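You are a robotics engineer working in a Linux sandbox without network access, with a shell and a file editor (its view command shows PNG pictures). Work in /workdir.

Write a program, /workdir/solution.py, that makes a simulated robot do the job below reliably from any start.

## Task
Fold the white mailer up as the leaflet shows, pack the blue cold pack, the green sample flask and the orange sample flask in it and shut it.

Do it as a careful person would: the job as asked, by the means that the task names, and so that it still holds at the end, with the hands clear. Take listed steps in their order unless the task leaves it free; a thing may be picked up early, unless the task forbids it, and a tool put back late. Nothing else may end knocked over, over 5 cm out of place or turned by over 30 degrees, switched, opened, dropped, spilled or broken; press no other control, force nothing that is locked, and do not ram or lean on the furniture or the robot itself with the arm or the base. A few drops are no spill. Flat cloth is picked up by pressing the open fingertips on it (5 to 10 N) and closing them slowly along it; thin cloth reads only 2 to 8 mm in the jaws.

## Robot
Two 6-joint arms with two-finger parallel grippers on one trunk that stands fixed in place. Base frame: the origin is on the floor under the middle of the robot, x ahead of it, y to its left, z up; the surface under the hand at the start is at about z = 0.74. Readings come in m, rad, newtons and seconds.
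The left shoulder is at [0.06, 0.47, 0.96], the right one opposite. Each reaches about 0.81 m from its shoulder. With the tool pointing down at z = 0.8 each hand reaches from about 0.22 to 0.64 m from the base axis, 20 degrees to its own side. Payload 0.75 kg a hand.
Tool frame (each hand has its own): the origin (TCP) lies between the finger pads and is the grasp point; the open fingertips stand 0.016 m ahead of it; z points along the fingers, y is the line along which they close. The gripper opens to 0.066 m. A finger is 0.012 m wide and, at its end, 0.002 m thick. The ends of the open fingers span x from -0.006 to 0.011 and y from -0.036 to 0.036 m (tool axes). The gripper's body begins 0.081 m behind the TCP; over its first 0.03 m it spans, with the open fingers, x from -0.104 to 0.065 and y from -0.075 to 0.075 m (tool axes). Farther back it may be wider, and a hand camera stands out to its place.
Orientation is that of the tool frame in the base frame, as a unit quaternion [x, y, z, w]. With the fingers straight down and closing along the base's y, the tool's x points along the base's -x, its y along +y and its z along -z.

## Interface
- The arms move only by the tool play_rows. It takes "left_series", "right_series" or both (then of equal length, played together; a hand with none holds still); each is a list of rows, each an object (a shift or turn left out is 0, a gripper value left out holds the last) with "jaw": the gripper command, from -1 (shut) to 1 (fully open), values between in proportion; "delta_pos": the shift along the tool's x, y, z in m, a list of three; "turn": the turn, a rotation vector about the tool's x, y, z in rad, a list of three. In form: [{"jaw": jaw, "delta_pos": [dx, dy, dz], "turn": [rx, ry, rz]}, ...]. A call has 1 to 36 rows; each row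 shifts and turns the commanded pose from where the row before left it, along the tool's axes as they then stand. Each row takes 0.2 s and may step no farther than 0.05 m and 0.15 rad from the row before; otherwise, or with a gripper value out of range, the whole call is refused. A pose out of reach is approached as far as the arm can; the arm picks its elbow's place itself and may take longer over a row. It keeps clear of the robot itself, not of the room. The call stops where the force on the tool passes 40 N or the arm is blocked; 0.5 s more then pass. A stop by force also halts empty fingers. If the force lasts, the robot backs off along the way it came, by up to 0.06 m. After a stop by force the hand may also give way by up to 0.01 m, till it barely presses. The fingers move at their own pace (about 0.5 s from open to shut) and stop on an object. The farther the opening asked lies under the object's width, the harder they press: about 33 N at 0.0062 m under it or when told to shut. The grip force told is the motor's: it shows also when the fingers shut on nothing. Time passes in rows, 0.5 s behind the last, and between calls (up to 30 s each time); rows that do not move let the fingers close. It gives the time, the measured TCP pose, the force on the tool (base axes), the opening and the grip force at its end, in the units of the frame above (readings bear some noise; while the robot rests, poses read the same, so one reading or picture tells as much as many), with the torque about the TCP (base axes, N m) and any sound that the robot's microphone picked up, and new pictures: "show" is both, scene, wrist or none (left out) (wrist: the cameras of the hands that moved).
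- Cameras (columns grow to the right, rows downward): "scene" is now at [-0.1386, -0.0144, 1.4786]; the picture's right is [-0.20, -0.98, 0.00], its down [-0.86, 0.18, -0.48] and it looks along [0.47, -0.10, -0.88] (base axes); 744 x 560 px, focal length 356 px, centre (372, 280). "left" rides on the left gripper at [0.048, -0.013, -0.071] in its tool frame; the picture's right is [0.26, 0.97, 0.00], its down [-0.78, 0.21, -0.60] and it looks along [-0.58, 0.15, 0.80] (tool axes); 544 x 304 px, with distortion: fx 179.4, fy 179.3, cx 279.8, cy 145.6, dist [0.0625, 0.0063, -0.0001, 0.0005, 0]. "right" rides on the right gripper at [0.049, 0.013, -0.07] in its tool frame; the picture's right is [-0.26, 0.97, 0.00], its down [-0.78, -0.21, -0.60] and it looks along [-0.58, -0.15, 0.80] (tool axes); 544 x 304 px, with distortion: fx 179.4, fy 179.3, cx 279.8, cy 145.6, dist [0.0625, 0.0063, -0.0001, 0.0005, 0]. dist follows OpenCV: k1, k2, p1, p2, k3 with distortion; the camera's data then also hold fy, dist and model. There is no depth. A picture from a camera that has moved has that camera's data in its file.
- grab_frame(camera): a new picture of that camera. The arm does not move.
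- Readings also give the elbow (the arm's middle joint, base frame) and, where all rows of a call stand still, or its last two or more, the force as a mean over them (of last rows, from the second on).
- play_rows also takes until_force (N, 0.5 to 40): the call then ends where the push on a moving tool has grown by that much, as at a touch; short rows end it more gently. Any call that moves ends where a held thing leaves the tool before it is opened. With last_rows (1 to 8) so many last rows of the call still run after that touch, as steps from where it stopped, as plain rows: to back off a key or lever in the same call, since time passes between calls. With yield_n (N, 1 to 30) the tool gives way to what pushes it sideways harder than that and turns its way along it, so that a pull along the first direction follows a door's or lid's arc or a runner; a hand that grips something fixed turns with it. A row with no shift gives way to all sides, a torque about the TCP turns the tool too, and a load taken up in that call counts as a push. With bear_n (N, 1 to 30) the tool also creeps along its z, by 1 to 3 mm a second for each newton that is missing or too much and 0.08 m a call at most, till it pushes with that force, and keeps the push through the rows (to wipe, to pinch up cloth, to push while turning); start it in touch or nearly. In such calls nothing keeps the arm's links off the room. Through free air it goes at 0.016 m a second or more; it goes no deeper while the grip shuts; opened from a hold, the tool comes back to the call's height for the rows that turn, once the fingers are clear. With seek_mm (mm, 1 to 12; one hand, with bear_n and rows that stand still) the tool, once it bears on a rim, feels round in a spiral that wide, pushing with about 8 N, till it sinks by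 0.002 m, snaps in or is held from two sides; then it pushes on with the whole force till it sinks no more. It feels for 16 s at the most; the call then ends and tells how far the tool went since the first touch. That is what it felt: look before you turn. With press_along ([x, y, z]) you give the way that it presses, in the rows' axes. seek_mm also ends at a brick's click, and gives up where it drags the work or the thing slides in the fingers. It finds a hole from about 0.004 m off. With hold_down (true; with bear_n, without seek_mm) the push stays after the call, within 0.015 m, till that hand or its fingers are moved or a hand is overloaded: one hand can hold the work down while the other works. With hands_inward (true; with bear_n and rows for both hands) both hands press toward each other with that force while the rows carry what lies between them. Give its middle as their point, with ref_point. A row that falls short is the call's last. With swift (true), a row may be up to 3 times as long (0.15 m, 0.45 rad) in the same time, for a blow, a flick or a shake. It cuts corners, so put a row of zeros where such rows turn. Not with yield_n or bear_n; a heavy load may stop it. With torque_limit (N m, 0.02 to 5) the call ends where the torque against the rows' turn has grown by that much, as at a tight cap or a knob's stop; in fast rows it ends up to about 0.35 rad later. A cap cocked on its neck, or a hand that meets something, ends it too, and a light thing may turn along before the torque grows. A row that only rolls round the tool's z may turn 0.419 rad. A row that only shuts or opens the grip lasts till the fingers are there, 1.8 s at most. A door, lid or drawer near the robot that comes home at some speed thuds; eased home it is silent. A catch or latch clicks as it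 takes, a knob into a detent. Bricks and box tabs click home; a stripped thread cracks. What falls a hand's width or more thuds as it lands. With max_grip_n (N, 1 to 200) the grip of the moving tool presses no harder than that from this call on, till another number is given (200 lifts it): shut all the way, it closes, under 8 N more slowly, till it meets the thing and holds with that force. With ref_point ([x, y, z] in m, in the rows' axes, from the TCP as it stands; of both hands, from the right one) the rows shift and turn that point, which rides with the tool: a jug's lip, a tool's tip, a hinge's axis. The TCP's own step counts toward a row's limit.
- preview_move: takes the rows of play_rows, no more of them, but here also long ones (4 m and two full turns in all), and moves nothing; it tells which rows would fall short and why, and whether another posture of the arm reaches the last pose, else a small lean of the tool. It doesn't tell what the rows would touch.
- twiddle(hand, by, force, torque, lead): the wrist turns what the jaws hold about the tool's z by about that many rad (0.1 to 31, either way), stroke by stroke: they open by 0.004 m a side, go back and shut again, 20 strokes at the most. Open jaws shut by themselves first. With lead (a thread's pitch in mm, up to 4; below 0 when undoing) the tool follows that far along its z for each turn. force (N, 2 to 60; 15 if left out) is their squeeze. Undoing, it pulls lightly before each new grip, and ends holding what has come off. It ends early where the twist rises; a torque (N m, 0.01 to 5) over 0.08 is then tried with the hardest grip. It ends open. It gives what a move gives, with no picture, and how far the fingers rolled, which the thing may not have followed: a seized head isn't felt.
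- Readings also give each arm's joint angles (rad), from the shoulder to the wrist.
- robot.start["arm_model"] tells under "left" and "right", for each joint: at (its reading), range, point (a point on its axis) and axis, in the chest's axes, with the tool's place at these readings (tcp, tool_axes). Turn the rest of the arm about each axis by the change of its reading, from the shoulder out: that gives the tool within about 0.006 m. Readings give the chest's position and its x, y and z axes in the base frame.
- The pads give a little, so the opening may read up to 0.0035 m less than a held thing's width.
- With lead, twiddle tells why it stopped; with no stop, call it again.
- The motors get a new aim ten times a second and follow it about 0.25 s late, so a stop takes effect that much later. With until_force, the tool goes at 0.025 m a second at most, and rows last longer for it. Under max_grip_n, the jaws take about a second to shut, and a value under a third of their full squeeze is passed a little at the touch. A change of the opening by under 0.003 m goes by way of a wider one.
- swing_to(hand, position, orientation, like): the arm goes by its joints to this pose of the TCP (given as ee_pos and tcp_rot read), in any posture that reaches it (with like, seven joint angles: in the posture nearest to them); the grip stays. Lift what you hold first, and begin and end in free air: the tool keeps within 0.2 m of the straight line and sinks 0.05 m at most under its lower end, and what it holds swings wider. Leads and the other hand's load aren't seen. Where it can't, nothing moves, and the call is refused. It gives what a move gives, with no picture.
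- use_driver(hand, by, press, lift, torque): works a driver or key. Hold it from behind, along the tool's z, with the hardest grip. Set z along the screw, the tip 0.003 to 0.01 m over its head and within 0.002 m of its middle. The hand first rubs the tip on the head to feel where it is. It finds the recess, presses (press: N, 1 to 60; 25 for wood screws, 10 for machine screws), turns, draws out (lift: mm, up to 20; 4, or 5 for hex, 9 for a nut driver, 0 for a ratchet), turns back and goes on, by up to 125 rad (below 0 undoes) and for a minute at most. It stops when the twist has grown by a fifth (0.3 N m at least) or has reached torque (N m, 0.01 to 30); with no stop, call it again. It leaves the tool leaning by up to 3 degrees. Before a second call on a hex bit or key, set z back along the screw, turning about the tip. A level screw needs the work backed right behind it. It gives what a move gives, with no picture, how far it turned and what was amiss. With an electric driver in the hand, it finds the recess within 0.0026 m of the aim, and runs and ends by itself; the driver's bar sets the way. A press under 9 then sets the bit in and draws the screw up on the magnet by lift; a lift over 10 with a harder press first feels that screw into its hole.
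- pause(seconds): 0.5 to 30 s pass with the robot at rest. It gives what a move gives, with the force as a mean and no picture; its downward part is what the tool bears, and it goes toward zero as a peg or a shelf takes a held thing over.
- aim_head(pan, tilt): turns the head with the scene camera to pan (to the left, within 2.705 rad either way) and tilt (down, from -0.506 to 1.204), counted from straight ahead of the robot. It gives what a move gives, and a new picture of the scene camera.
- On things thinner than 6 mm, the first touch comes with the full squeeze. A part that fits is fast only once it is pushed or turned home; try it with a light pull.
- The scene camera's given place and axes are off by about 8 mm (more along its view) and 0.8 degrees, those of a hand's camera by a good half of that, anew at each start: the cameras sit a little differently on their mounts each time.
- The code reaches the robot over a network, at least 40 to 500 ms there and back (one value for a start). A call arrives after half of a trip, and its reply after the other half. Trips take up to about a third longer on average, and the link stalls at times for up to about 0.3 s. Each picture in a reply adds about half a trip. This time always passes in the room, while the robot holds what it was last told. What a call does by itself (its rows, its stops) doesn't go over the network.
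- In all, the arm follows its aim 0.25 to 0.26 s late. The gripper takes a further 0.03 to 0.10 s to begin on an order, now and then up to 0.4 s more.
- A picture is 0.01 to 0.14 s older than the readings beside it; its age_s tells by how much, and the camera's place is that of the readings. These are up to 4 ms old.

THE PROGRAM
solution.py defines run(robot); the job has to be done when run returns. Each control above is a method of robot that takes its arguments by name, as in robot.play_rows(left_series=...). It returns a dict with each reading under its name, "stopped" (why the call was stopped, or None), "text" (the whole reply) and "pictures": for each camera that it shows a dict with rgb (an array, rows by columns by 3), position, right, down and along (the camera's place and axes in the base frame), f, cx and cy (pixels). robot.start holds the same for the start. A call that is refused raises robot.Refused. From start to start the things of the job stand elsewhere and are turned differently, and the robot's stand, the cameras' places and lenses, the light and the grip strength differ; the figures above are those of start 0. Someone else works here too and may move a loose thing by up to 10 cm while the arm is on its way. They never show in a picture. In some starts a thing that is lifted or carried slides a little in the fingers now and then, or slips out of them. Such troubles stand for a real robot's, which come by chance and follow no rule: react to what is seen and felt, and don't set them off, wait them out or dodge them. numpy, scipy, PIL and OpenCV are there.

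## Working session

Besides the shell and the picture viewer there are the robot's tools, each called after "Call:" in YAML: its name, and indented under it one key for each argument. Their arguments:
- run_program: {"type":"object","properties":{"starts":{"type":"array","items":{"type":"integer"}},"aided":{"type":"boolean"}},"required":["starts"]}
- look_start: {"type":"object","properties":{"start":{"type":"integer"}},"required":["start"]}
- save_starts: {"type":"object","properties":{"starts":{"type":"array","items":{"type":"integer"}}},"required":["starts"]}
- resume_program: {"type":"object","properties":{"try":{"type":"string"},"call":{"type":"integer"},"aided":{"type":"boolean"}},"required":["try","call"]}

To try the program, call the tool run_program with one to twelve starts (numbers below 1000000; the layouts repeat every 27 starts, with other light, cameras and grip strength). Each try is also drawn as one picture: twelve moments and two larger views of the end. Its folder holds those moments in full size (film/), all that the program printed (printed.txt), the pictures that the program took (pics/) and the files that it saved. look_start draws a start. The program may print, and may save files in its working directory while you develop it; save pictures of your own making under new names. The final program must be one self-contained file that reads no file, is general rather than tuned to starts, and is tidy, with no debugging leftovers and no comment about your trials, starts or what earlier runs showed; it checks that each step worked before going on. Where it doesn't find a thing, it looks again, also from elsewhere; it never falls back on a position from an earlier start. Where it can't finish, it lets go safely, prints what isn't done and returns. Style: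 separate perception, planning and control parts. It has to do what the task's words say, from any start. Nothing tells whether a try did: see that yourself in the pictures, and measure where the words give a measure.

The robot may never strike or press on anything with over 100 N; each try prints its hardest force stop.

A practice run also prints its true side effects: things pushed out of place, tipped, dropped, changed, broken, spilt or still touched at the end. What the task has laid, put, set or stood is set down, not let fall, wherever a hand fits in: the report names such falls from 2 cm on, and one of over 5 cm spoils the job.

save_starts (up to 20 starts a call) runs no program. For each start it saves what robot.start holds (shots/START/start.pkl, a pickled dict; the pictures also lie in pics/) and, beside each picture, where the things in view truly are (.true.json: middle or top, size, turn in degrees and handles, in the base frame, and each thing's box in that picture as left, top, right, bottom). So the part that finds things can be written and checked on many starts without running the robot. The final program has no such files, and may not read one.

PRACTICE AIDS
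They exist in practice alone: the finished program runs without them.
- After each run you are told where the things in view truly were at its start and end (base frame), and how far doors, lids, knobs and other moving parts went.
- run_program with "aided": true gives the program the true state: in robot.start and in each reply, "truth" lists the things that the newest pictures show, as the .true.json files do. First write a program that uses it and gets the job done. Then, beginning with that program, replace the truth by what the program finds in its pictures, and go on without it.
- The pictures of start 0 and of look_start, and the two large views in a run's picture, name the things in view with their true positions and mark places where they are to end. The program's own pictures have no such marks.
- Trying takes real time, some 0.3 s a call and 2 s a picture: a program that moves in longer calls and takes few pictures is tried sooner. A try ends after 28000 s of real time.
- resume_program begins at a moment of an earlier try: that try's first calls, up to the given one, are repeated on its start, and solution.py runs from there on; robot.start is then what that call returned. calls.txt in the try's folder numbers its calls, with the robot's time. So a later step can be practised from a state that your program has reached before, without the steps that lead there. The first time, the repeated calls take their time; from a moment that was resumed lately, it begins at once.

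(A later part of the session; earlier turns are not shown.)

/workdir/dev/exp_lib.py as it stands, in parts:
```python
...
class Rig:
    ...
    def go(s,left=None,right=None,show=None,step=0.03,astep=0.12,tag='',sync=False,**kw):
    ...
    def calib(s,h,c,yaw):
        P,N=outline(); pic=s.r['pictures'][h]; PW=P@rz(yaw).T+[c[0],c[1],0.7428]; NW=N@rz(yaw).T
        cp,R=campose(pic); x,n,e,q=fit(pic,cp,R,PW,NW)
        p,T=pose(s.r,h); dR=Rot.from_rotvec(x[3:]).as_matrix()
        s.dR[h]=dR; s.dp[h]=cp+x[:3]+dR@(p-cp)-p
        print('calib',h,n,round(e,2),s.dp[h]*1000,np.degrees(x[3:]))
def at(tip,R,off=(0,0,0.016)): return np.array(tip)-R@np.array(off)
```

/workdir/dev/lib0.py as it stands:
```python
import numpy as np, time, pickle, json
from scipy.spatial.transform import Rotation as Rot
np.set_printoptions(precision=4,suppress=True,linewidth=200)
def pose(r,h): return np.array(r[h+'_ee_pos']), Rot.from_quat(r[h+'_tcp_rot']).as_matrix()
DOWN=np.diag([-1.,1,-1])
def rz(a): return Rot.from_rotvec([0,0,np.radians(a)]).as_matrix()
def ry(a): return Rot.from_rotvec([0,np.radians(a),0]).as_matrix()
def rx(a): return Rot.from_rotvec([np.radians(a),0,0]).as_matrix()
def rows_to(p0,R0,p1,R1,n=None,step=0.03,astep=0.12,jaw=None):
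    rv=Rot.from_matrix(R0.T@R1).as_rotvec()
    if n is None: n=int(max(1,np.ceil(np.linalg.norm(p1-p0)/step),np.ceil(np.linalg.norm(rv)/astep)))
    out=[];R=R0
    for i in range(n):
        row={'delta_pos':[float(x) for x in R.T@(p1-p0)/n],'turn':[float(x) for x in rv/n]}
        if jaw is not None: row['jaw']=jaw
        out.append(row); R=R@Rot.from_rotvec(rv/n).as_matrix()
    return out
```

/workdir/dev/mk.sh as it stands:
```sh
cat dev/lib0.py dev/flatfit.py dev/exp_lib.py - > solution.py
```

Call:
run_program:
  starts: [6]
  aided: true

```text
start 6: the program ran to its end; ended at 30 s after 15 calls; force stops 4, the hardest at 55 N; side effects: none; picture: runs/006_start6/film.png
truly, at the start (base frame, m): white mailer middle [0.263, -0.204, 0.741], turned -91.0 degrees; blue cold pack middle [0.353, 0.103, 0.748], turned -2.0 degrees; white mailer inside top [0.267, -0.204, 0.743], turned -91.0 degrees; green sample flask middle [0.52, 0.022, 0.749], turned -88.0 degrees; orange sample flask middle [0.414, -0.417, 0.749], turned -76.0 degrees; white mailer right lid wing middle [0.451, -0.318, 0.741], turned to 0.0 degrees (shut 90.0, open 0.0); white mailer left inner wall middle [0.268, 0.008, 0.741], turned to 0.0 degrees (shut 90.0, open 0.0); white mailer left back ear middle [0.36, -0.089, 0.741], turned to 0.0 degrees (shut 90.0, open 0.0); white mailer left wall top middle [0.267, -0.032, 0.741], turned to 0.0 degrees (shut 90.0, open 0.0); white mailer right back ear middle [0.355, -0.322, 0.741], turned to 0.0 degrees (shut 90.0, open 0.0); white mailer left outer wall middle [0.266, -0.073, 0.741], turned to -0.0 degrees (shut 90.0, open 0.0); white mailer left lid wing middle [0.456, -0.098, 0.741], turned to 0.0 degrees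 (shut 90.0, open 0.0); white mailer lid middle [0.454, -0.208, 0.741], turned to -0.0 degrees (shut 90.0, open 0.0); white mailer right wall top middle [0.259, -0.375, 0.741], turned to 0.0 degrees (shut 90.0, open 0.0); white mailer right inner wall middle [0.258, -0.416, 0.741], turned to 0.0 degrees (shut 90.0, open 0.0); white mailer right outer wall middle [0.26, -0.335, 0.741], turned to -0.0 degrees (shut 90.0, open 0.0)
truly, at the end (base frame, m): white mailer middle [0.263, -0.203, 0.742], turned -91.0 degrees; blue cold pack middle [0.353, 0.103, 0.748], turned -2.0 degrees; white mailer inside top [0.267, -0.203, 0.743], turned -91.0 degrees; green sample flask middle [0.52, 0.022, 0.749], turned -88.0 degrees; orange sample flask middle [0.414, -0.417, 0.749], turned -76.0 degrees; white mailer right inner wall middle [0.258, -0.415, 0.742], turned to -0.0 degrees (shut 90.0, open 0.0); white mailer right wall top middle [0.259, -0.375, 0.742], turned to -0.0 degrees (shut 90.0, open 0.0); white mailer right outer wall middle [0.26, -0.334, 0.742], turned to 0.0 degrees (shut 90.0, open 0.0); white mailer right back ear middle [0.355, -0.322, 0.742], turned to 0.0 degrees (shut 90.0, open 0.0); white mailer left inner wall middle [0.268, 0.009, 0.742], turned to -0.0 degrees (shut 90.0, open 0.0); white mailer left wall top middle [0.267, -0.031, 0.742], turned to -0.0 degrees (shut 90.0, open 0.0); yellow cream spout middle [0.291, 0.262, 0.76], turned -55.0 degrees; white mailer right lid wing middle [0.451, -0.318, 0.741], turned to 0.0 degrees (shut 90.0, open 0.0); white mailer left outer wall middle [0.266, -0.072, 0.742], turned to 0.0 degrees (shut 90.0, open 0.0); white mailer left back ear middle [0.361, -0.089, 0.742], turned to 0.0 degrees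 (shut 90.0, open 0.0); milk tank middle [0.515, 0.245, 0.782], turned -90.0 degrees
truly, parts that move: white mailer right lid wing turns from 90 (shut) to 0 (open) degrees: 0 at the start, 0 to 0 on the way, 0 at the end; white mailer left inner wall turns from 90 (shut) to 0 (open) degrees: 0 at the start, 0 to 0 on the way, -0 at the end; white mailer left back ear turns from 90 (shut) to 0 (open) degrees: 0 at the start, 0 to 0 on the way, 0 at the end; white mailer left wall top turns from 90 (shut) to 0 (open) degrees: 0 at the start, 0 to 0 on the way, -0 at the end; white mailer right back ear turns from 90 (shut) to 0 (open) degrees: 0 at the start, 0 to 0 on the way, 0 at the end; white mailer left outer wall turns from 90 (shut) to 0 (open) degrees: -0 at the start, -0 to -0 on the way, 0 at the end; white mailer left lid wing turns from 90 (shut) to 0 (open) degrees: 0 at the start, 0 to 0 on the way, 0 at the end; white mailer lid turns from 90 (shut) to 0 (open) degrees: -0 at the start, -0 to -0 on the way, 0 at the end
62 0.3 [-2.6186 -1.965   0.9062] [-2.41   -1.3464  4.8015]
calib left 231 0.18 [-0.1315 -4.7737  0.2227] [-0.9896  1.3659  3.6939]
#2  r [ 0.2667 -0.4394  0.8237] err [5.8 1.7 4.4] [-0.2 -1.1  0.3] F [1.8, -0.2, 3.7] w 0.0662  
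#3  r [ 0.2662 -0.4391  0.7856] err [5.3 2.  4.3] [ 0.1 -1.   0.2] F [1.6, 1.4, 2.5] w 0.0662  base [0.263, -0.204, 0.741] yaw -1 tilt 0 |
#4 z0.006 r [ 0.2654 -0.4387  0.7789] err [4.5 2.4 3.6] [ 0.3 -0.6 -0. ] F [0.1, 1.3, 4.3] w 0.0662  
#5 z0.002 r [ 0.2651 -0.4388  0.7748] err [4.2 2.3 3.5] [ 0.4 -0.5 -0.1] F [0.3, 1.1, 3.9] w 0.0662  
#6 z-0.002 r [ 0.2653 -0.4391  0.772 ] err [4.4 2.  4.7] [ 0.4 -0.7 -0.2] F [-2.9, -1.8, 15.3] w 0.0654  
#7 z-0.006 r [ 0.2654 -0.4395  0.7722] err [4.5 1.6 8.9] [ 0.9 -0.7 -0.4] F [0.5, -1.4, 2.7] w 0.0654 SYNC stopped in row 3 (right hand): the force on the tool passed its limit at 46 N (the readings are from after the stop); the commanded pose is now the measured one 
#8 z-0.01 r [ 0.2654 -0.4396  0.7723] err [ 4.5  1.5 13. ] [ 0.8 -1.1 -0.3] F [0.7, -1.2, 5.9] w 0.0653 SYNC stopped in row 3 (right hand): the force on the tool passed its limit at 47 N (the readings are from after the stop); the commanded pose is now the measured one 
#9 z-0.006 r [ 0.2655 -0.4398  0.7724] err [4.6 1.3 9.1] [ 1.1 -1.2 -0.5] F [0.0, -1.1, 3.8] w 0.0653 SYNC stopped in row 3 (right hand): the force on the tool passed its limit at 45 N (the readings are from after the stop); the commanded pose is now the measured one 
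#10 z-0.003 r [ 0.2653 -0.4404  0.7718] err [4.4 0.7 5.5] [ 0.6 -0.9 -0.5] F [-4.0, 0.6, 24.7] w 0.064  
#11 push r [ 0.2653 -0.4394  0.7725] err [  4.  -20.3   6.2] [ 0.1 -1.1 -0.8] F [-0.8, 1.1, 3.2] w 0.0652 SYNC stopped in row 4 (right hand): the force on the tool passed its limit at 55 N (the readings are from after the stop); the commanded pose is now the measured one base [0.263, -0.204, 0.741] yaw -1 tilt 0 |
#12 lift r [ 0.2628 -0.4072  0.7867] err [ 1.3 -3.1 -2.6] [-0.   0.1  0.1] F [3.7, -2.2, -5.9] w 0.0662  base [0.263, -0.203, 0.742] yaw -1 tilt 0 |
#13 lift r [ 0.2619 -0.3876  0.8068] err [ 0.  -3.5 -2.5] [-0.   0.1  0. ] F [4.4, -2.1, -7.1] w 0.0662  base [0.263, -0.203, 0.742] yaw -1 tilt 0 |
#14 lift r [ 0.2562 -0.353   0.8148] err [-6.3 -3.9 -4.5] [-0.2  1.   0.4] F [-1.4, -2.0, -5.6] w 0.0662  base [0.263, -0.203, 0.742] yaw -1 tilt 0 |
#15 back r [ 0.257  -0.4772  0.8372] err [-3.2  1.9 -2.1] [0.3 0.3 0.2] F [-5.4, 4.5, 1.2] w 0.0662  base [0.263, -0.203, 0.742] yaw -1 tilt 0 |
```

```bash
cd /workdir; sh dev/mk.sh <<'E'
def run(robot):
    g=Rig(robot); c=np.array([.263,-.204,.74]); M=rz(-1)
    W=lambda u,v,z=0: c+M@np.array([u,v,z])
    g.go(left=([0.33,0.1,0.95],rz(-50)@DOWN),right=([0.33,-0.3,0.9],ry(20)@DOWN),show='both')
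    g.calib('right',c,-1); g.calib('left',c,-1)
    R=M@rx(25)@DOWN   # fingers lean, pointing towards +y
    off=(0.002,-0.035,0.016)
    tip=lambda v,z,j=1: (at(W(0,v,z),R,off),R,j)
    dn=[float(x) for x in R.T@[0,0,-1]]
    g.go(right=tip(-0.262,0.05)); g.go(right=tip(-0.262,0.006),show='wrist')
    g.go(right=[tip(-0.262,0.006)]*8,bear_n=2,press_along=dn,tag='bear'); print(g.r['text'])
    g.go(right=tip(-0.24,0.006),step=0.002,bear_n=2,press_along=dn,show='both',tag='push'); print(g.r['text'])
    for j in [0.8,0.6,0.3,0,-0.4,-1]:
        g.go(right=[tip(-0.24,0.006,j)]*2,show='both',tag=f'jaw{j}')
E
```

```text
(no output)
```

Call:
run_program:
  starts: [6]
  aided: true

```text
start 6: the program ran to its end; ended at 22 s after 11 calls; force stops 0; side effects: none; picture: runs/007_start6/film.png
truly, at the start (base frame, m): white mailer middle [0.263, -0.204, 0.741], turned -91.0 degrees; blue cold pack middle [0.353, 0.103, 0.748], turned -2.0 degrees; white mailer inside top [0.267, -0.204, 0.743], turned -91.0 degrees; green sample flask middle [0.52, 0.022, 0.749], turned -88.0 degrees; orange sample flask middle [0.414, -0.417, 0.749], turned -76.0 degrees; white mailer right lid wing middle [0.451, -0.318, 0.741], turned to 0.0 degrees (shut 90.0, open 0.0); white mailer left inner wall middle [0.268, 0.008, 0.741], turned to 0.0 degrees (shut 90.0, open 0.0); white mailer left back ear middle [0.36, -0.089, 0.741], turned to 0.0 degrees (shut 90.0, open 0.0); white mailer left wall top middle [0.267, -0.032, 0.741], turned to 0.0 degrees (shut 90.0, open 0.0); white mailer right back ear middle [0.355, -0.322, 0.741], turned to 0.0 degrees (shut 90.0, open 0.0); white mailer left outer wall middle [0.266, -0.073, 0.741], turned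 to -0.0 degrees (shut 90.0, open 0.0); white mailer left lid wing middle [0.456, -0.098, 0.741], turned to 0.0 degrees (shut 90.0, open 0.0); white mailer lid middle [0.454, -0.208, 0.741], turned to -0.0 degrees (shut 90.0, open 0.0); white mailer right wall top middle [0.259, -0.375, 0.741], turned to 0.0 degrees (shut 90.0, open 0.0); white mailer right inner wall middle [0.258, -0.416, 0.741], turned to 0.0 degrees (shut 90.0, open 0.0); white mailer right outer wall middle [0.26, -0.335, 0.741], turned to -0.0 degrees (shut 90.0, open 0.0)
truly, at the end (base frame, m): white mailer middle [0.264, -0.183, 0.741], turned -93.0 degrees; blue cold pack middle [0.353, 0.103, 0.748], turned -2.0 degrees; white mailer inside top [0.268, -0.183, 0.743], turned -93.0 degrees; green sample flask middle [0.52, 0.022, 0.749], turned -88.0 degrees; orange sample flask middle [0.414, -0.417, 0.749], turned -76.0 degrees; white mailer right inner wall middle [0.251, -0.395, 0.741], turned to -0.0 degrees (shut 90.0, open 0.0); white mailer right wall top middle [0.254, -0.355, 0.741], turned to 0.0 degrees (shut 90.0, open 0.0); white mailer right outer wall middle [0.256, -0.314, 0.741], turned to -0.0 degrees (shut 90.0, open 0.0); white mailer right back ear middle [0.352, -0.305, 0.742], turned to 0.0 degrees (shut 90.0, open 0.0); white mailer right lid wing middle [0.448, -0.304, 0.742], turned to 0.0 degrees (shut 90.0, open 0.0); white mailer left inner wall middle [0.276, 0.029, 0.742], turned to 0.0 degrees (shut 90.0, open 0.0); white mailer left wall top middle [0.274, -0.011, 0.741], turned to 0.0 degrees (shut 90.0, open 0.0); white mailer back wall middle [0.36, -0.189, 0.742], turned to 0.0 degrees (shut 90.0, open 0.0); white mailer front wall middle [0.168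, -0.177, 0.742], turned to 0.0 degrees (shut 90.0, open 0.0); white mailer left outer wall middle [0.272, -0.052, 0.741], turned to -0.0 degrees (shut 90.0, open 0.0); yellow cream spout middle [0.291, 0.262, 0.76], turned -55.0 degrees
truly, parts that move: white mailer right lid wing turns from 90 (shut) to 0 (open) degrees: 0 at the start, 0 to 0 on the way, 0 at the end; white mailer left inner wall turns from 90 (shut) to 0 (open) degrees: 0 at the start, 0 to 0 on the way, 0 at the end; white mailer left back ear turns from 90 (shut) to 0 (open) degrees: 0 at the start, 0 to 0 on the way, 0 at the end; white mailer left wall top turns from 90 (shut) to 0 (open) degrees: 0 at the start, 0 to 0 on the way, 0 at the end; white mailer right back ear turns from 90 (shut) to 0 (open) degrees: 0 at the start, 0 to 0 on the way, 0 at the end; white mailer left outer wall turns from 90 (shut) to 0 (open) degrees: -0 at the start, -0 to -0 on the way, -0 at the end; white mailer left lid wing turns from 90 (shut) to 0 (open) degrees: 0 at the start, 0 to 0 on the way, 0 at the end; white mailer lid turns from 90 (shut) to 0 (open) degrees: -0 at the start, -0 to -0 on the way, -0 at the end
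, 1.422, 0.003, 1.342, 0.07]
left_elbow: [0.1599, 0.3341, 1.2162]
right_ee_pos: [0.27, -0.4371, 0.7752]
right_tcp_rot: [0.052, 0.969, 0.239, 0.007]
right_ft_force: [2.0, -0.2, 4.4]
right_mean force: [2.38, 0.03, 4.08]
right_wrist_torque: [0.08, 0.08, 0.01]
right_grip_width: 0.0662
right_gripper_force: 0.1
right_joint angles: [-0.288, 0.225, 0.0, 2.627, 0.923, 0.607, -1.035]
right_elbow: [0.1807, -0.5046, 1.239]
right joints allow a turn about the tool's z of: [2.094, -1.92]
chest position: [-0.0, 0.0001, 0.9598]
chest axes: [[1.0, 0.0, 0.0], [0.0, 1.0, 0.0], [0.0, 0.0, 1.0]]
head pan, tilt: [-0.443, 1.021]
#5 push r [ 0.2694 -0.4213  0.7729] err [ 8.2 -2.2 -2.4] [ 0.2 -1.4 -0.7] F [2.6, -4.6, 6.7] w 0.0658  base [0.263, -0.19, 0.741] yaw -3 tilt 0 |
time_s: 12.0
left_ee_pos: [0.3295, 0.0998, 0.946]
left_tcp_rot: [0.421, 0.907, 0.0, -0.004]
left_ft_force: [5.5, -7.1, -0.5]
left_wrist_torque: [0.1, -0.01, 0.06]
left_grip_width: 0.0658
left_gripper_force: 0.0
left_joint angles: [0.939, 0.382, 0.0, 1.424, 0.003, 1.342, 0.07]
left_elbow: [0.1599, 0.3341, 1.2162]
right_ee_pos: [0.2721, -0.4195, 0.7718]
right_tcp_rot: [0.055, 0.969, 0.239, 0.012]
right_ft_force: [2.6, -4.6, 6.7]
right_wrist_torque: [-0.19, 0.13, 0.15]
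right_grip_width: 0.0658
right_gripper_force: 0.0
right_joint angles: [-0.202, 0.236, 0.0, 2.641, 1.031, 0.571, -1.056]
right_elbow: [0.1836, -0.4958, 1.2359]
right joints allow a turn about the tool's z of: [2.094, -1.92]
chest position: [-0.0001, 0.0002, 0.9598]
chest axes: [[1.0, 0.0, 0.0001], [0.0, 1.0, -0.0001], [-0.0001, 0.0001, 1.0]]
head pan, tilt: [-0.443, 1.021]
#6 jaw0.8 r [ 0.2686 -0.4202  0.7721] err [ 7.4 -1.1 -3.2] [ 0.2 -1.1 -0.3] F [0.7, -2.1, 1.9] w 0.0598  base [0.264, -0.186, 0.742] yaw -3 tilt 0 |
#7 jaw0.6 r [ 0.2678 -0.4198  0.7722] err [ 6.6 -0.7 -3.1] [ 0.1 -1.1 -0. ] F [1.0, -1.7, 0.5] w 0.0527  base [0.264, -0.183, 0.741] yaw -3 tilt 0 |
#8 jaw0.3 r [ 0.2678 -0.4188  0.772 ] err [ 6.6  0.3 -3.3] [ 0.1 -1.1  0.1] F [1.2, -1.4, 0.1] w 0.0428  base [0.264, -0.183, 0.741] yaw -3 tilt 0 |
#9 jaw0 r [ 0.2681 -0.4182  0.772 ] err [ 6.9  0.9 -3.3] [ 0.3 -1.3 -0.1] F [2.1, 0.3, 2.8] w 0.0326  base [0.264, -0.183, 0.741] yaw -3 tilt 0 |
#10 jaw-0.4 r [ 0.2676 -0.4182  0.7719] err [ 6.4  0.9 -3.4] [ 0.2 -1.2  0.1] F [2.0, -1.8, 0.6] w 0.0197  base [0.264, -0.183, 0.741] yaw -3 tilt 0 |
#11 jaw-1 r [ 0.2673 -0.4183  0.7719] err [ 6.1  0.8 -3.4] [ 0.2 -1.1  0.2] F [1.9, -1.0, -0.8] w 0.0001  base [0.264, -0.183, 0.741] yaw -3 tilt 0 |
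```

```bash
cd /workdir; sh dev/mk.sh <<'E'
def run(robot):
    g=Rig(robot); c=np.array([.263,-.204,.74]); M=rz(-1)
    W=lambda u,v,z=0: c+M@np.array([u,v,z])
    g.go(left=([0.33,0.1,0.95],rz(-50)@DOWN),right=([0.33,-0.3,0.9],ry(20)@DOWN),show='both')
    g.calib('right',c,-1); g.calib('left',c,-1)
    RL=rz(-72)@ry(-30)@DOWN
    R=M@rx(25)@DOWN   # fingers lean, pointing towards +y
    off=(0.002,-0.035,0.016)
    tip=lambda v,z,j=1: (at(W(0,v,z),R,off),R,j)
    dn=lambda R:[float(x) for x in R.T@[0,0,-1]]
    g.go(right=tip(-0.262,0.05),left=(at(W(0.01,0.06,0.04),RL),RL,-1))
    g.go(right=tip(-0.262,0.004),left=(at(W(0.01,0.06,0.008),RL),RL,-1),show='wrist')
    g.go(left=[(at(W(0.01,0.06,0.008),RL),RL,-1)]*8,bear_n=10,press_along=dn(RL),hold_down=True,tag='hold',sync=True)
    g.go(right=[tip(-0.262,0.004)]*6,bear_n=2,press_along=dn(R),tag='bear')
    g.go(right=tip(-0.243,0.004),step=0.002,bear_n=2,press_along=dn(R),show='both',tag='push')
    for v,z in [(-0.242,0.008),(-0.241,0.014),(-0.238,0.024),(-0.23,0.04),(-0.21,0.06),(-0.17,0.06),(-0.14,0.06),(-0.3,0.07)]:
        g.go(right=tip(v,z),step=0.004,show='both',tag=f'{v} {z}')
E
```

```text
(no output)
```

Call:
run_program:
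  starts: [6]
  aided: true

```text
start 6: the program ran to its end; ended at 40 s after 15 calls; force stops 0; side effects: sample box is still touched; picture: runs/008_start6/film.png
truly, at the start (base frame, m): white mailer middle [0.263, -0.204, 0.741], turned -91.0 degrees; blue cold pack middle [0.353, 0.103, 0.748], turned -2.0 degrees; white mailer inside top [0.267, -0.204, 0.743], turned -91.0 degrees; green sample flask middle [0.52, 0.022, 0.749], turned -88.0 degrees; orange sample flask middle [0.414, -0.417, 0.749], turned -76.0 degrees; white mailer right lid wing middle [0.451, -0.318, 0.741], turned to 0.0 degrees (shut 90.0, open 0.0); white mailer left inner wall middle [0.268, 0.008, 0.741], turned to 0.0 degrees (shut 90.0, open 0.0); white mailer left back ear middle [0.36, -0.089, 0.741], turned to 0.0 degrees (shut 90.0, open 0.0); white mailer left wall top middle [0.267, -0.032, 0.741], turned to 0.0 degrees (shut 90.0, open 0.0); white mailer right back ear middle [0.355, -0.322, 0.741], turned to 0.0 degrees (shut 90.0, open 0.0); white mailer left outer wall middle [0.266, -0.073, 0.741], turned to -0.0 degrees (shut 90.0, open 0.0); white mailer left lid wing middle [0.456, -0.098, 0.741], turned to 0.0 degrees (shut 90.0, open 0.0); white mailer lid middle [0.454, -0.208, 0.741], turned to -0.0 degrees (shut 90.0, open 0.0); white mailer right wall top middle [0.259, -0.375, 0.741], turned to 0.0 degrees (shut 90.0, open 0.0); white mailer right inner wall middle [0.258, -0.416, 0.741], turned to 0.0 degrees (shut 90.0, open 0.0); white mailer right outer wall middle [0.26, -0.335, 0.741], turned to -0.0 degrees (shut 90.0, open 0.0)
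truly, at the end (base frame, m): white mailer middle [0.266, -0.213, 0.741], turned -91.0 degrees; blue cold pack middle [0.353, 0.103, 0.748], turned -2.0 degrees; white mailer inside top [0.27, -0.213, 0.743], turned -91.0 degrees; green sample flask middle [0.52, 0.022, 0.749], turned -88.0 degrees; orange sample flask middle [0.414, -0.417, 0.749], turned -76.0 degrees; white mailer left outer wall middle [0.269, -0.082, 0.741], turned to 0.0 degrees (shut 90.0, open 0.0); white mailer left back ear middle [0.364, -0.098, 0.742], turned to 0.0 degrees (shut 90.0, open 0.0); white mailer left wall top middle [0.27, -0.041, 0.742], turned to -0.0 degrees (shut 90.0, open 0.0); white mailer right inner wall middle [0.262, -0.425, 0.742], turned to -0.0 degrees (shut 90.0, open 0.0); white mailer back wall middle [0.363, -0.215, 0.741], turned to 0.0 degrees (shut 90.0, open 0.0); white mailer right wall top middle [0.262, -0.384, 0.742], turned to -0.0 degrees (shut 90.0, open 0.0); white mailer front wall middle [0.17, -0.211, 0.742], turned to 0.1 degrees (shut 90.0, open 0.0); white mailer left inner wall middle [0.271, -0.001, 0.742], turned to -0.0 degrees (shut 90.0, open 0.0); white mailer right outer wall middle [0.263, -0.344, 0.742], turned to 0.0 degrees (shut 90.0, open 0.0); white mailer left lid wing middle [0.459, -0.107, 0.742], turned to 0.0 degrees (shut 90.0, open 0.0); white mailer right front ear middle [0.168, -0.327, 0.742], turned to -0.0 degrees (shut 90.0, open 0.0)
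truly, parts that move: white mailer right lid wing turns from 90 (shut) to 0 (open) degrees: 0 at the start, 0 to 0 on the way, 0 at the end; white mailer left inner wall turns from 90 (shut) to 0 (open) degrees: 0 at the start, 0 to 0 on the way, -0 at the end; white mailer left back ear turns from 90 (shut) to 0 (open) degrees: 0 at the start, 0 to 0 on the way, 0 at the end; white mailer left wall top turns from 90 (shut) to 0 (open) degrees: 0 at the start, 0 to 0 on the way, -0 at the end; white mailer right back ear turns from 90 (shut) to 0 (open) degrees: 0 at the start, 0 to 0 on the way, 0 at the end; white mailer left outer wall turns from 90 (shut) to 0 (open) degrees: -0 at the start, -0 to -0 on the way, 0 at the end; white mailer left lid wing turns from 90 (shut) to 0 (open) degrees: 0 at the start, 0 to 0 on the way, 0 at the end; white mailer lid turns from 90 (shut) to 0 (open) degrees: -0 at the start, -0 to -0 on the way, -0 at the end
#1  l [0.3291 0.0982 0.9455] err [-0.9 -1.8 -4.5] [0.4 0.3 0.3] F [7.1, -10.7, -0.6] w 0.0658 r [ 0.3349 -0.3016  0.9046] err [ 4.9 -1.6  4.6] [ 0.3 -0.9  0.2] F [2.4, -0.4, 4.6] w 0.0662  base [0.263, -0.204, 0.741] yaw -1 tilt 0 |
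calib right 162 0.26 [-2.7941 -2.2451  0.7751] [-2.352  -1.3967  4.856 ]
calib left 229 0.22 [-0.0244 -4.824   0.4253] [-1.0653  1.3736  3.6832]
#2  l [ 0.2725 -0.1331  0.7963] err [0.9 3.5 2.5] [0.6 0.1 0.5] F [-3.9, 11.7, 3.3] w 0.0001 r [ 0.267  -0.439   0.8232] err [6.1 2.  3.9] [ 0.2 -1.1  0.1] F [3.2, 0.9, 4.6] w 0.0662  
#3  l [ 0.2729 -0.1338  0.7645] err [1.3 2.8 2.7] [0.5 0.1 0.5] F [-4.5, 9.6, 4.3] w 0.0001 r [ 0.2677 -0.4388  0.7778] err [6.8 2.2 4.5] [ 0.2 -1.1  0.1] F [3.2, 0.1, 4.3] w 0.0662  base [0.263, -0.204, 0.741] yaw -1 tilt 0 |
#4 hold l [ 0.2753 -0.1411  0.7594] err [ 3.7 -4.5 -2.4] [-1.3 -0.5  0.4] F [-3.4, 9.6, 10.9] w 0.0001 SYNC  
#5 bear r [ 0.2667 -0.4389  0.7751] err [5.8 2.1 1.8] [ 0.2 -0.8 -0. ] F [0.1, -0.2, 7.3] w 0.0661  
#6 push r [ 0.2706 -0.4255  0.7752] err [ 9.4 -3.5  1.9] [-0.1 -1.5 -0.8] F [3.0, -6.6, 7.3] w 0.0662  base [0.265, -0.211, 0.741] yaw -1 tilt 0 |
#7 -0.242 0.008 r [ 0.2673 -0.4207  0.7771] err [ 6.1  0.3 -0.2] [ 0.2 -0.7 -0.1] F [5.4, -2.0, -7.1] w 0.0662  base [0.266, -0.212, 0.741] yaw -1 tilt 0 |
#8 -0.241 0.014 r [ 0.2672 -0.4196  0.782 ] err [ 6.   0.4 -1.3] [ 0.2 -0.8 -0.1] F [6.1, -2.6, -7.6] w 0.0662  base [0.266, -0.212, 0.741] yaw -1 tilt 0 |
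#9 -0.238 0.024 r [ 0.2668 -0.4165  0.7922] err [ 5.5  0.5 -1.1] [ 0.2 -0.7 -0.1] F [5.0, -2.4, -7.3] w 0.0662  base [0.266, -0.212, 0.741] yaw -1 tilt 0 |
#10 -0.23 0.04 r [ 0.266  -0.4085  0.8083] err [ 4.6  0.5 -1. ] [ 0.2 -0.6 -0.2] F [4.6, -2.0, -5.5] w 0.0662  base [0.266, -0.212, 0.741] yaw -1 tilt 0 |
#11 -0.21 0.06 r [ 0.2624 -0.3882  0.8279] err [ 0.6  0.8 -1.4] [ 0.2 -0.2 -0.2] F [1.1, -0.7, -5.8] w 0.0662  base [0.266, -0.212, 0.741] yaw -1 tilt 0 |
#12 -0.17 0.06 r [ 0.261  -0.3495  0.8289] err [-1.5 -0.5 -0.4] [-0.  -0.3  0.2] F [-6.0, -3.5, 0.3] w 0.0662  base [0.266, -0.212, 0.741] yaw -1 tilt 0 |
#13 -0.14 0.06 r [ 0.2632 -0.3199  0.8287] err [ 0.2 -0.9 -0.6] [-0.1 -0.4  0.2] F [-5.6, -4.9, 1.2] w 0.0662  base [0.266, -0.212, 0.741] yaw -1 tilt 0 |
#15 -0.3 0.07 r [ 0.2588 -0.4717  0.8388] err [-1.4  7.3 -0.5] [ 0.6 -0.3 -0. ] F [-4.8, 4.9, 0.3] w 0.0662  base [0.266, -0.213, 0.741] yaw -1 tilt 0 |
```

```bash
cd /workdir; cat >> dev/exp_lib.py <<'E'
class Box:
    def __init__(s,r=None,c=None,yaw=0):
        s.c=np.array([c[0],c[1],.74]) if c else None; s.yaw=yaw
        if r: s.upd(r)
    def upd(s,r):
        for t in r.get('truth',[]):
            if t['name']=='white mailer': s.c=np.array([*t['centre'][:2],.74]); s.yaw=t['yaw']+90
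    @property
    def M(s): return rz(s.yaw)
    def __call__(s,u,v,z=0): return s.c+s.M@np.array([u,v,z])
dn=lambda R:[float(x) for x in R.T@[0,0,-1]]
E
sh dev/mk.sh <<'E'
def run(robot):
    g=Rig(robot); W=Box(robot.start)
    g.go(left=([0.33,0.1,0.95],rz(-50)@DOWN),right=([0.33,-0.3,0.9],ry(20)@DOWN),show='both')
    g.calib('right',W.c,W.yaw); g.calib('left',W.c,W.yaw)
    RL=rz(-72)@ry(-30)@DOWN
    R=W.M@rx(25)@DOWN   # fingers lean, pointing towards +y
    off=(0.002,-0.035,0.016)
    tip=lambda v,z,j=1: (at(W(0,v,z),R,off),R,j)
    g.go(right=tip(-0.262,0.05),left=(at(W(0.01,0.06,0.04),RL),RL,-1))
    g.go(left=(at(W(0.01,0.06,0.008),RL),RL,-1))
    g.go(left=[(at(W(0.01,0.06,0.008),RL),RL,-1)]*8,bear_n=10,press_along=dn(RL),hold_down=True,tag='hold',sync=True,show='both')
    W.upd(g.r)
    g.go(right=tip(-0.262,0.004))
    g.go(right=[tip(-0.262,0.004)]*6,bear_n=2,press_along=dn(R),tag='bear')
    g.go(right=tip(-0.243,0.004),step=0.002,bear_n=2,press_along=dn(R),show='both',tag='push')
    for v,z in [(-0.242,0.008),(-0.241,0.014),(-0.238,0.024),(-0.23,0.04),(-0.21,0.06),(-0.17,0.06),(-0.14,0.06),(-0.3,0.07)]:
        g.go(right=tip(v,z),step=0.01 if v<-.29 else 0.004,show='both',tag=f'{v} {z}')
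E
```

```text
(no output)
```

Call:
run_program:
  starts: [6]
  aided: true

```text
start 6: the program ran to its end; ended at 36 s after 15 calls; force stops 0; side effects: sample box is still touched; picture: runs/009_start6/film.png
truly, at the start (base frame, m): white mailer middle [0.263, -0.204, 0.741], turned -91.0 degrees; blue cold pack middle [0.353, 0.103, 0.748], turned -2.0 degrees; white mailer inside top [0.267, -0.204, 0.743], turned -91.0 degrees; green sample flask middle [0.52, 0.022, 0.749], turned -88.0 degrees; orange sample flask middle [0.414, -0.417, 0.749], turned -76.0 degrees; white mailer right lid wing middle [0.451, -0.318, 0.741], turned to 0.0 degrees (shut 90.0, open 0.0); white mailer left inner wall middle [0.268, 0.008, 0.741], turned to 0.0 degrees (shut 90.0, open 0.0); white mailer left back ear middle [0.36, -0.089, 0.741], turned to 0.0 degrees (shut 90.0, open 0.0); white mailer left wall top middle [0.267, -0.032, 0.741], turned to 0.0 degrees (shut 90.0, open 0.0); white mailer right back ear middle [0.355, -0.322, 0.741], turned to 0.0 degrees (shut 90.0, open 0.0); white mailer left outer wall middle [0.266, -0.073, 0.741], turned to -0.0 degrees (shut 90.0, open 0.0); white mailer left lid wing middle [0.456, -0.098, 0.741], turned to 0.0 degrees (shut 90.0, open 0.0); white mailer lid middle [0.454, -0.208, 0.741], turned to -0.0 degrees (shut 90.0, open 0.0); white mailer right wall top middle [0.259, -0.375, 0.741], turned to 0.0 degrees (shut 90.0, open 0.0); white mailer right inner wall middle [0.258, -0.416, 0.741], turned to 0.0 degrees (shut 90.0, open 0.0); white mailer right outer wall middle [0.26, -0.335, 0.741], turned to -0.0 degrees (shut 90.0, open 0.0)
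truly, at the end (base frame, m): white mailer middle [0.269, -0.209, 0.741], turned -91.0 degrees; blue cold pack middle [0.353, 0.103, 0.748], turned -2.0 degrees; white mailer inside top [0.273, -0.209, 0.743], turned -91.0 degrees; green sample flask middle [0.52, 0.022, 0.749], turned -88.0 degrees; orange sample flask middle [0.414, -0.417, 0.749], turned -76.0 degrees; white mailer left outer wall middle [0.27, -0.078, 0.741], turned to 0.0 degrees (shut 90.0, open 0.0); white mailer left back ear middle [0.365, -0.094, 0.742], turned to 0.0 degrees (shut 90.0, open 0.0); white mailer left wall top middle [0.27, -0.037, 0.742], turned to -0.0 degrees (shut 90.0, open 0.0); white mailer right inner wall middle [0.266, -0.421, 0.742], turned to -0.1 degrees (shut 90.0, open 0.0); white mailer back wall middle [0.365, -0.21, 0.741], turned to 0.0 degrees (shut 90.0, open 0.0); white mailer front wall middle [0.172, -0.208, 0.742], turned to 0.1 degrees (shut 90.0, open 0.0); white mailer right wall top middle [0.267, -0.381, 0.742], turned to -0.1 degrees (shut 90.0, open 0.0); white mailer left inner wall middle [0.271, 0.003, 0.742], turned to -0.0 degrees (shut 90.0, open 0.0); white mailer right outer wall middle [0.267, -0.34, 0.742], turned to 0.1 degrees (shut 90.0, open 0.0); white mailer left lid wing middle [0.461, -0.101, 0.742], turned to 0.0 degrees (shut 90.0, open 0.0); white mailer lid middle [0.46, -0.211, 0.742], turned to -0.0 degrees (shut 90.0, open 0.0)
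truly, parts that move: white mailer right lid wing turns from 90 (shut) to 0 (open) degrees: 0 at the start, 0 to 0 on the way, 0 at the end; white mailer left inner wall turns from 90 (shut) to 0 (open) degrees: 0 at the start, 0 to 0 on the way, -0 at the end; white mailer left back ear turns from 90 (shut) to 0 (open) degrees: 0 at the start, 0 to 0 on the way, 0 at the end; white mailer left wall top turns from 90 (shut) to 0 (open) degrees: 0 at the start, 0 to 0 on the way, -0 at the end; white mailer right back ear turns from 90 (shut) to 0 (open) degrees: 0 at the start, 0 to 0 on the way, 0 at the end; white mailer left outer wall turns from 90 (shut) to 0 (open) degrees: -0 at the start, -0 to -0 on the way, 0 at the end; white mailer left lid wing turns from 90 (shut) to 0 (open) degrees: 0 at the start, 0 to 0 on the way, 0 at the end; white mailer lid turns from 90 (shut) to 0 (open) degrees: -0 at the start, -0 to -0 on the way, -0 at the end
#1  l [0.3288 0.0974 0.9457] err [-1.2 -2.6 -4.3] [0.4 0.3 0.3] F [6.9, -11.0, -0.6] w 0.0658 r [ 0.3354 -0.3016  0.9044] err [ 5.4 -1.6  4.4] [ 0.3 -1.1  0.2] F [2.5, -0.5, 4.6] w 0.0662  base [0.263, -0.204, 0.741] yaw -1 tilt 0 |
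calib right 162 0.3 [-2.6186 -1.965   0.9062] [-2.41   -1.3464  4.8015]
calib left 231 0.18 [-0.1315 -4.7737  0.2227] [-0.9896  1.3659  3.6939]
#2  l [ 0.2727 -0.1326  0.7965] err [1.1 4.  2.7] [ 0.6 -0.1  0.5] F [-4.0, 11.9, 3.3] w 0.0001 r [ 0.2669 -0.439   0.823 ] err [6.  2.1 3.7] [ 0.  -0.9  0.1] F [3.2, 1.2, 4.5] w 0.0662  
#3  l [ 0.2729 -0.1333  0.7644] err [1.3 3.3 2.6] [ 0.6 -0.1  0.4] F [-4.7, 10.1, 4.3] w 0.0001  
#4 hold l [ 0.2758 -0.1412  0.7592] err [ 4.2 -4.6 -2.6] [-1.3 -0.8  0.3] F [-4.3, 11.5, 12.2] w 0.0001 SYNC  base [0.266, -0.211, 0.741] yaw -1 tilt 0 |
#5  r [ 0.2654 -0.444   0.7765] err [1.5 4.1 3.2] [ 0.6 -0.5  0.5] F [-3.3, 1.8, 4.7] w 0.0662  
#6 bear r [ 0.266  -0.4442  0.7739] err [2.1 3.9 0.6] [ 0.6 -0.4  0.1] F [-3.5, 2.1, 5.4] w 0.0662  
#7 push r [ 0.2737 -0.44    0.7724] err [  9.5 -10.9  -0.9] [-0.6 -1.5 -1.7] F [1.2, -16.5, 6.1] w 0.0662  base [0.267, -0.21, 0.741] yaw -1 tilt 0 |
#8 -0.242 0.008 r [ 0.2739 -0.4387  0.7738] err [  9.7 -10.6  -3.5] [-0.8 -1.5 -1.7] F [3.9, -15.0, -6.7] w 0.0662  base [0.268, -0.209, 0.741] yaw -1 tilt 0 | Ro=0
#9 -0.241 0.014 r [ 0.2742 -0.4375  0.7795] err [ 10.  -10.4  -3.8] [-0.8 -1.5 -1.7] F [3.3, -13.9, -6.9] w 0.0662  base [0.268, -0.209, 0.741] yaw -1 tilt 0 | Ro=2 Rt=1 Ri=1
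#10 -0.238 0.024 r [ 0.2741 -0.4351  0.7895] err [  9.8 -11.   -3.8] [-1.  -1.7 -1.6] F [4.6, -14.4, -4.3] w 0.0662  base [0.268, -0.208, 0.741] yaw -1 tilt 0 | Rt=6 Ri=7
#11 -0.23 0.04 r [ 0.2689 -0.4151  0.8068] err [ 4.5  1.  -2.5] [ 0.4 -0.8 -0.2] F [5.2, -2.6, -5.9] w 0.0662  base [0.269, -0.209, 0.741] yaw -1 tilt 0 |
#12 -0.21 0.06 r [ 0.2668 -0.395   0.8268] err [ 2.   1.1 -2.5] [ 0.4 -0.4 -0.1] F [3.1, -1.1, -5.8] w 0.0662  base [0.269, -0.209, 0.741] yaw -1 tilt 0 |
#13 -0.17 0.06 r [ 0.265  -0.3564  0.8271] err [-0.5 -0.3 -2.2] [ 0.3 -0.4  0.1] F [-3.1, -1.8, 1.2] w 0.0662  base [0.269, -0.209, 0.741] yaw -1 tilt 0 |
#14 -0.14 0.06 r [ 0.2647 -0.3265  0.8271] err [-1.3 -0.4 -2.2] [ 0.2 -0.3  0.3] F [-6.6, -3.4, 1.9] w 0.0662  base [0.269, -0.209, 0.741] yaw -1 tilt 0 |
#15 -0.3 0.07 r [ 0.2631 -0.4808  0.8359] err [-0.1  5.3 -3.4] [ 0.7 -0.2 -0.1] F [-4.7, 3.7, 1.4] w 0.0662  base [0.269, -0.209, 0.741] yaw -1 tilt 0 |
```

```bash
cd /workdir; sh dev/mk.sh <<'E'
def run(robot):
    g=Rig(robot); W=Box(robot.start)
    g.go(left=([0.33,0.1,0.95],rz(-50)@DOWN),right=([0.33,-0.3,0.9],ry(20)@DOWN),show='both')
    g.calib('right',W.c,W.yaw); g.calib('left',W.c,W.yaw)
    RL=rz(-72)@ry(-30)@DOWN
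    R=W.M@rx(25)@DOWN   # fingers lean, pointing towards +y
    off=(0.002,-0.035,0.016)
    tip=lambda v,z,j=1: (at(W(0,v,z),R,off),R,j)
    g.go(right=tip(-0.262,0.05),left=(at(W(0.01,0.06,0.04),RL),RL,-1))
    g.go(left=(at(W(0.01,0.06,0.008),RL),RL,-1))
    g.go(left=[(at(W(0.01,0.06,0.008),RL),RL,-1)]*8,bear_n=10,press_along=dn(RL),hold_down=True,tag='hold',sync=True,show='both')
    W.upd(g.r)
    g.go(right=tip(-0.262,0.004))
    g.go(right=[tip(-0.262,0.004)]*6,bear_n=2,press_along=dn(R),tag='bear')
    g.go(right=tip(-0.246,0.004),step=0.002,bear_n=2,press_along=dn(R),show='wrist',tag='push')
    for z in [0.012,0.018,0.024,0.028,0.032,0.036,0.04,0.045,0.05,0.06,0.07]:
        v=-0.168-np.sqrt(0.078**2-(z-0.008)**2)
        g.go(right=tip(v,z),step=0.004,show='wrist',tag=f'{v:.3f} {z}')
E
```

```text
(no output)
```

Call:
run_program:
  starts: [6]
  aided: true

```text
start 6: the program ran to its end; ended at 31 s after 18 calls; force stops 0; side effects: sample box is still touched; picture: runs/010_start6/film.png
truly, at the start (base frame, m): white mailer middle [0.263, -0.204, 0.741], turned -91.0 degrees; blue cold pack middle [0.353, 0.103, 0.748], turned -2.0 degrees; white mailer inside top [0.267, -0.204, 0.743], turned -91.0 degrees; green sample flask middle [0.52, 0.022, 0.749], turned -88.0 degrees; orange sample flask middle [0.414, -0.417, 0.749], turned -76.0 degrees; white mailer right lid wing middle [0.451, -0.318, 0.741], turned to 0.0 degrees (shut 90.0, open 0.0); white mailer left inner wall middle [0.268, 0.008, 0.741], turned to 0.0 degrees (shut 90.0, open 0.0); white mailer left back ear middle [0.36, -0.089, 0.741], turned to 0.0 degrees (shut 90.0, open 0.0); white mailer left wall top middle [0.267, -0.032, 0.741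], turned to 0.0 degrees (shut 90.0, open 0.0); white mailer right back ear middle [0.355, -0.322, 0.741], turned to 0.0 degrees (shut 90.0, open 0.0); white mailer left outer wall middle [0.266, -0.073, 0.741], turned to -0.0 degrees (shut 90.0, open 0.0); white mailer left lid wing middle [0.456, -0.098, 0.741], turned to 0.0 degrees (shut 90.0, open 0.0); white mailer lid middle [0.454, -0.208, 0.741], turned to -0.0 degrees (shut 90.0, open 0.0); white mailer right wall top middle [0.259, -0.375, 0.741], turned to 0.0 degrees (shut 90.0, open 0.0); white mailer right inner wall middle [0.258, -0.416, 0.741], turned to 0.0 degrees (shut 90.0, open 0.0); white mailer right outer wall middle [0.26, -0.335, 0.741], turned to -0.0 degrees (shut 90.0, open 0.0)
truly, at the end (base frame, m): white mailer middle [0.266, -0.211, 0.741], turned -91.0 degrees; blue cold pack middle [0.353, 0.103, 0.748], turned -2.0 degrees; white mailer inside top [0.27, -0.211, 0.743], turned -91.0 degrees; green sample flask middle [0.52, 0.022, 0.749], turned -88.0 degrees; orange sample flask middle [0.414, -0.417, 0.749], turned -76.0 degrees; white mailer left outer wall middle [0.269, -0.08, 0.741], turned to 0.0 degrees (shut 90.0, open 0.0); white mailer right wall top middle [0.263, -0.383, 0.742], turned to 0.5 degrees (shut 90.0, open 0.0); white mailer right inner wall middle [0.263, -0.423, 0.742], turned to 0.6 degrees (shut 90.0, open 0.0); white mailer left back ear middle [0.363, -0.096, 0.742], turned to 0.0 degrees (shut 90.0, open 0.0); white mailer left wall top middle [0.269, -0.039, 0.742], turned to -0.0 degrees (shut 90.0, open 0.0); white mailer right outer wall middle [0.264, -0.342, 0.742], turned to 0.0 degrees (shut 90.0, open 0.0); white mailer back wall middle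 [0.363, -0.213, 0.741], turned to 0.0 degrees (shut 90.0, open 0.0); white mailer front wall middle [0.17, -0.209, 0.742], turned to 0.0 degrees (shut 90.0, open 0.0); white mailer left inner wall middle [0.27, 0.001, 0.742], turned to -0.0 degrees (shut 90.0, open 0.0); white mailer right front ear middle [0.169, -0.326, 0.742], turned to -0.0 degrees (shut 90.0, open 0.0); white mailer right back ear middle [0.36, -0.329, 0.742], turned to 0.0 degrees (shut 90.0, open 0.0)
truly, parts that move: white mailer right lid wing turns from 90 (shut) to 0 (open) degrees: 0 at the start, 0 to 0 on the way, 0 at the end; white mailer left inner wall turns from 90 (shut) to 0 (open) degrees: 0 at the start, 0 to 0 on the way, -0 at the end; white mailer left back ear turns from 90 (shut) to 0 (open) degrees: 0 at the start, 0 to 0 on the way, 0 at the end; white mailer left wall top turns from 90 (shut) to 0 (open) degrees: 0 at the start, 0 to 0 on the way, -0 at the end; white mailer right back ear turns from 90 (shut) to 0 (open) degrees: 0 at the start, 0 to 0 on the way, 0 at the end; white mailer left outer wall turns from 90 (shut) to 0 (open) degrees: -0 at the start, -0 to -0 on the way, 0 at the end; white mailer left lid wing turns from 90 (shut) to 0 (open) degrees: 0 at the start, 0 to 0 on the way, 0 at the end; white mailer lid turns from 90 (shut) to 0 (open) degrees: -0 at the start, -0 to -0 on the way, -0 at the end
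err [6.6 1.8 3.7] [ 0.2 -1.   0.4] F [3.2, 0.8, 4.5] w 0.0662  
#3  l [ 0.2731 -0.1335  0.7646] err [1.6 3.  2.8] [ 0.4 -0.1  0.2] F [-4.7, 10.1, 4.3] w 0.0001  
#4 hold l [ 0.2756 -0.1409  0.7589] err [ 4.1 -4.4 -2.9] [-1.3 -0.7  0.2] F [-2.9, 10.4, 11.5] w 0.0001 SYNC  base [0.265, -0.21, 0.741] yaw -1 tilt 0 |
#5  r [ 0.2677 -0.4439  0.7766] err [4.9 3.2 3.3] [ 0.3 -0.8  0.4] F [0.5, 0.3, 4.1] w 0.0662  
#6 bear r [ 0.2677 -0.444   0.774 ] err [4.9 3.1 0.7] [ 0.3 -0.7  0.1] F [-0.5, 0.7, 5.1] w 0.0662  
#7 push r [ 0.2744 -0.4402  0.7726] err [11.3 -9.1 -0.7] [-0.5 -1.5 -1.4] F [3.6, -14.2, 2.3] w 0.0662  base [0.266, -0.21, 0.741] yaw -1 tilt 0 |
#8 -0.246 0.012 r [ 0.2738 -0.4394  0.7786] err [10.7 -8.4 -2.7] [-0.8 -1.5 -1.4] F [5.0, -11.3, -6.6] w 0.0662  base [0.266, -0.21, 0.741] yaw -1 tilt 0 | Ro=2 Rt=1 Ri=1
#9 -0.245 0.018 r [ 0.2739 -0.4386  0.7844] err [10.8 -8.2 -2.9] [-0.8 -1.5 -1.3] F [6.7, -10.2, -7.4] w 0.0662  base [0.266, -0.21, 0.741] yaw -1 tilt 0 | Ro=1 Rt=3 Ri=3
#10 -0.244 0.024 r [ 0.2691 -0.4291  0.791 ] err [ 6.   0.3 -2.3] [ 0.2 -0.7 -0.3] F [5.7, -1.9, -6.6] w 0.0662  base [0.266, -0.21, 0.741] yaw -1 tilt 0 | Rt=0 Ri=1
#11 -0.243 0.028 r [ 0.2687 -0.4283  0.7946] err [ 5.5  0.1 -2.7] [ 0.3 -0.6 -0.3] F [3.9, -2.0, -7.2] w 0.0662  base [0.266, -0.211, 0.741] yaw -1 tilt 0 | Rt=0 Ri=1
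#12 -0.242 0.032 r [ 0.2687 -0.4268  0.7988] err [ 5.5  0.5 -2.5] [ 0.3 -0.6 -0.3] F [4.1, -2.6, -6.0] w 0.0662  base [0.266, -0.211, 0.741] yaw -1 tilt 0 | Rt=0 Ri=1
#13 -0.241 0.036 r [ 0.2682 -0.4254  0.8024] err [ 5.   0.5 -2.9] [ 0.3 -0.5 -0.2] F [4.2, -1.5, -6.5] w 0.0662  base [0.266, -0.211, 0.741] yaw -1 tilt 0 | Rt=0 Ri=1
#14 -0.239 0.04 r [ 0.2681 -0.4236  0.8068] err [ 4.9  0.6 -2.5] [ 0.3 -0.5 -0.2] F [4.4, -2.4, -6.1] w 0.0662  base [0.266, -0.211, 0.741] yaw -1 tilt 0 | Rt=0 Ri=1
#15 -0.237 0.045 r [ 0.2679 -0.4211  0.8122] err [ 4.6  0.6 -2.1] [ 0.3 -0.5 -0.2] F [3.2, -2.4, -6.2] w 0.0662  base [0.266, -0.211, 0.741] yaw -1 tilt 0 | Rt=0 Ri=1
#16 -0.234 0.05 r [ 0.2672 -0.4182  0.8167] err [ 3.9  0.6 -2.6] [ 0.3 -0.4 -0.2] F [2.2, -2.6, -6.3] w 0.0662  base [0.266, -0.211, 0.741] yaw -1 tilt 0 | Rt=0 Ri=1
#17 -0.226 0.06 r [ 0.2661 -0.4107  0.8265] err [ 2.6  0.5 -2.8] [ 0.4 -0.2 -0.2] F [2.0, -1.4, -6.4] w 0.0662  base [0.266, -0.211, 0.741] yaw -1 tilt 0 | Rt=0 Ri=1
#18 -0.215 0.07 r [ 0.2642 -0.4006  0.8356] err [ 0.6 -0.2 -3.7] [ 0.4 -0.1 -0.2] F [-0.1, -1.2, -6.6] w 0.0662  base [0.266, -0.211, 0.741] yaw -1 tilt 0 | Rt=0 Ri=1
```

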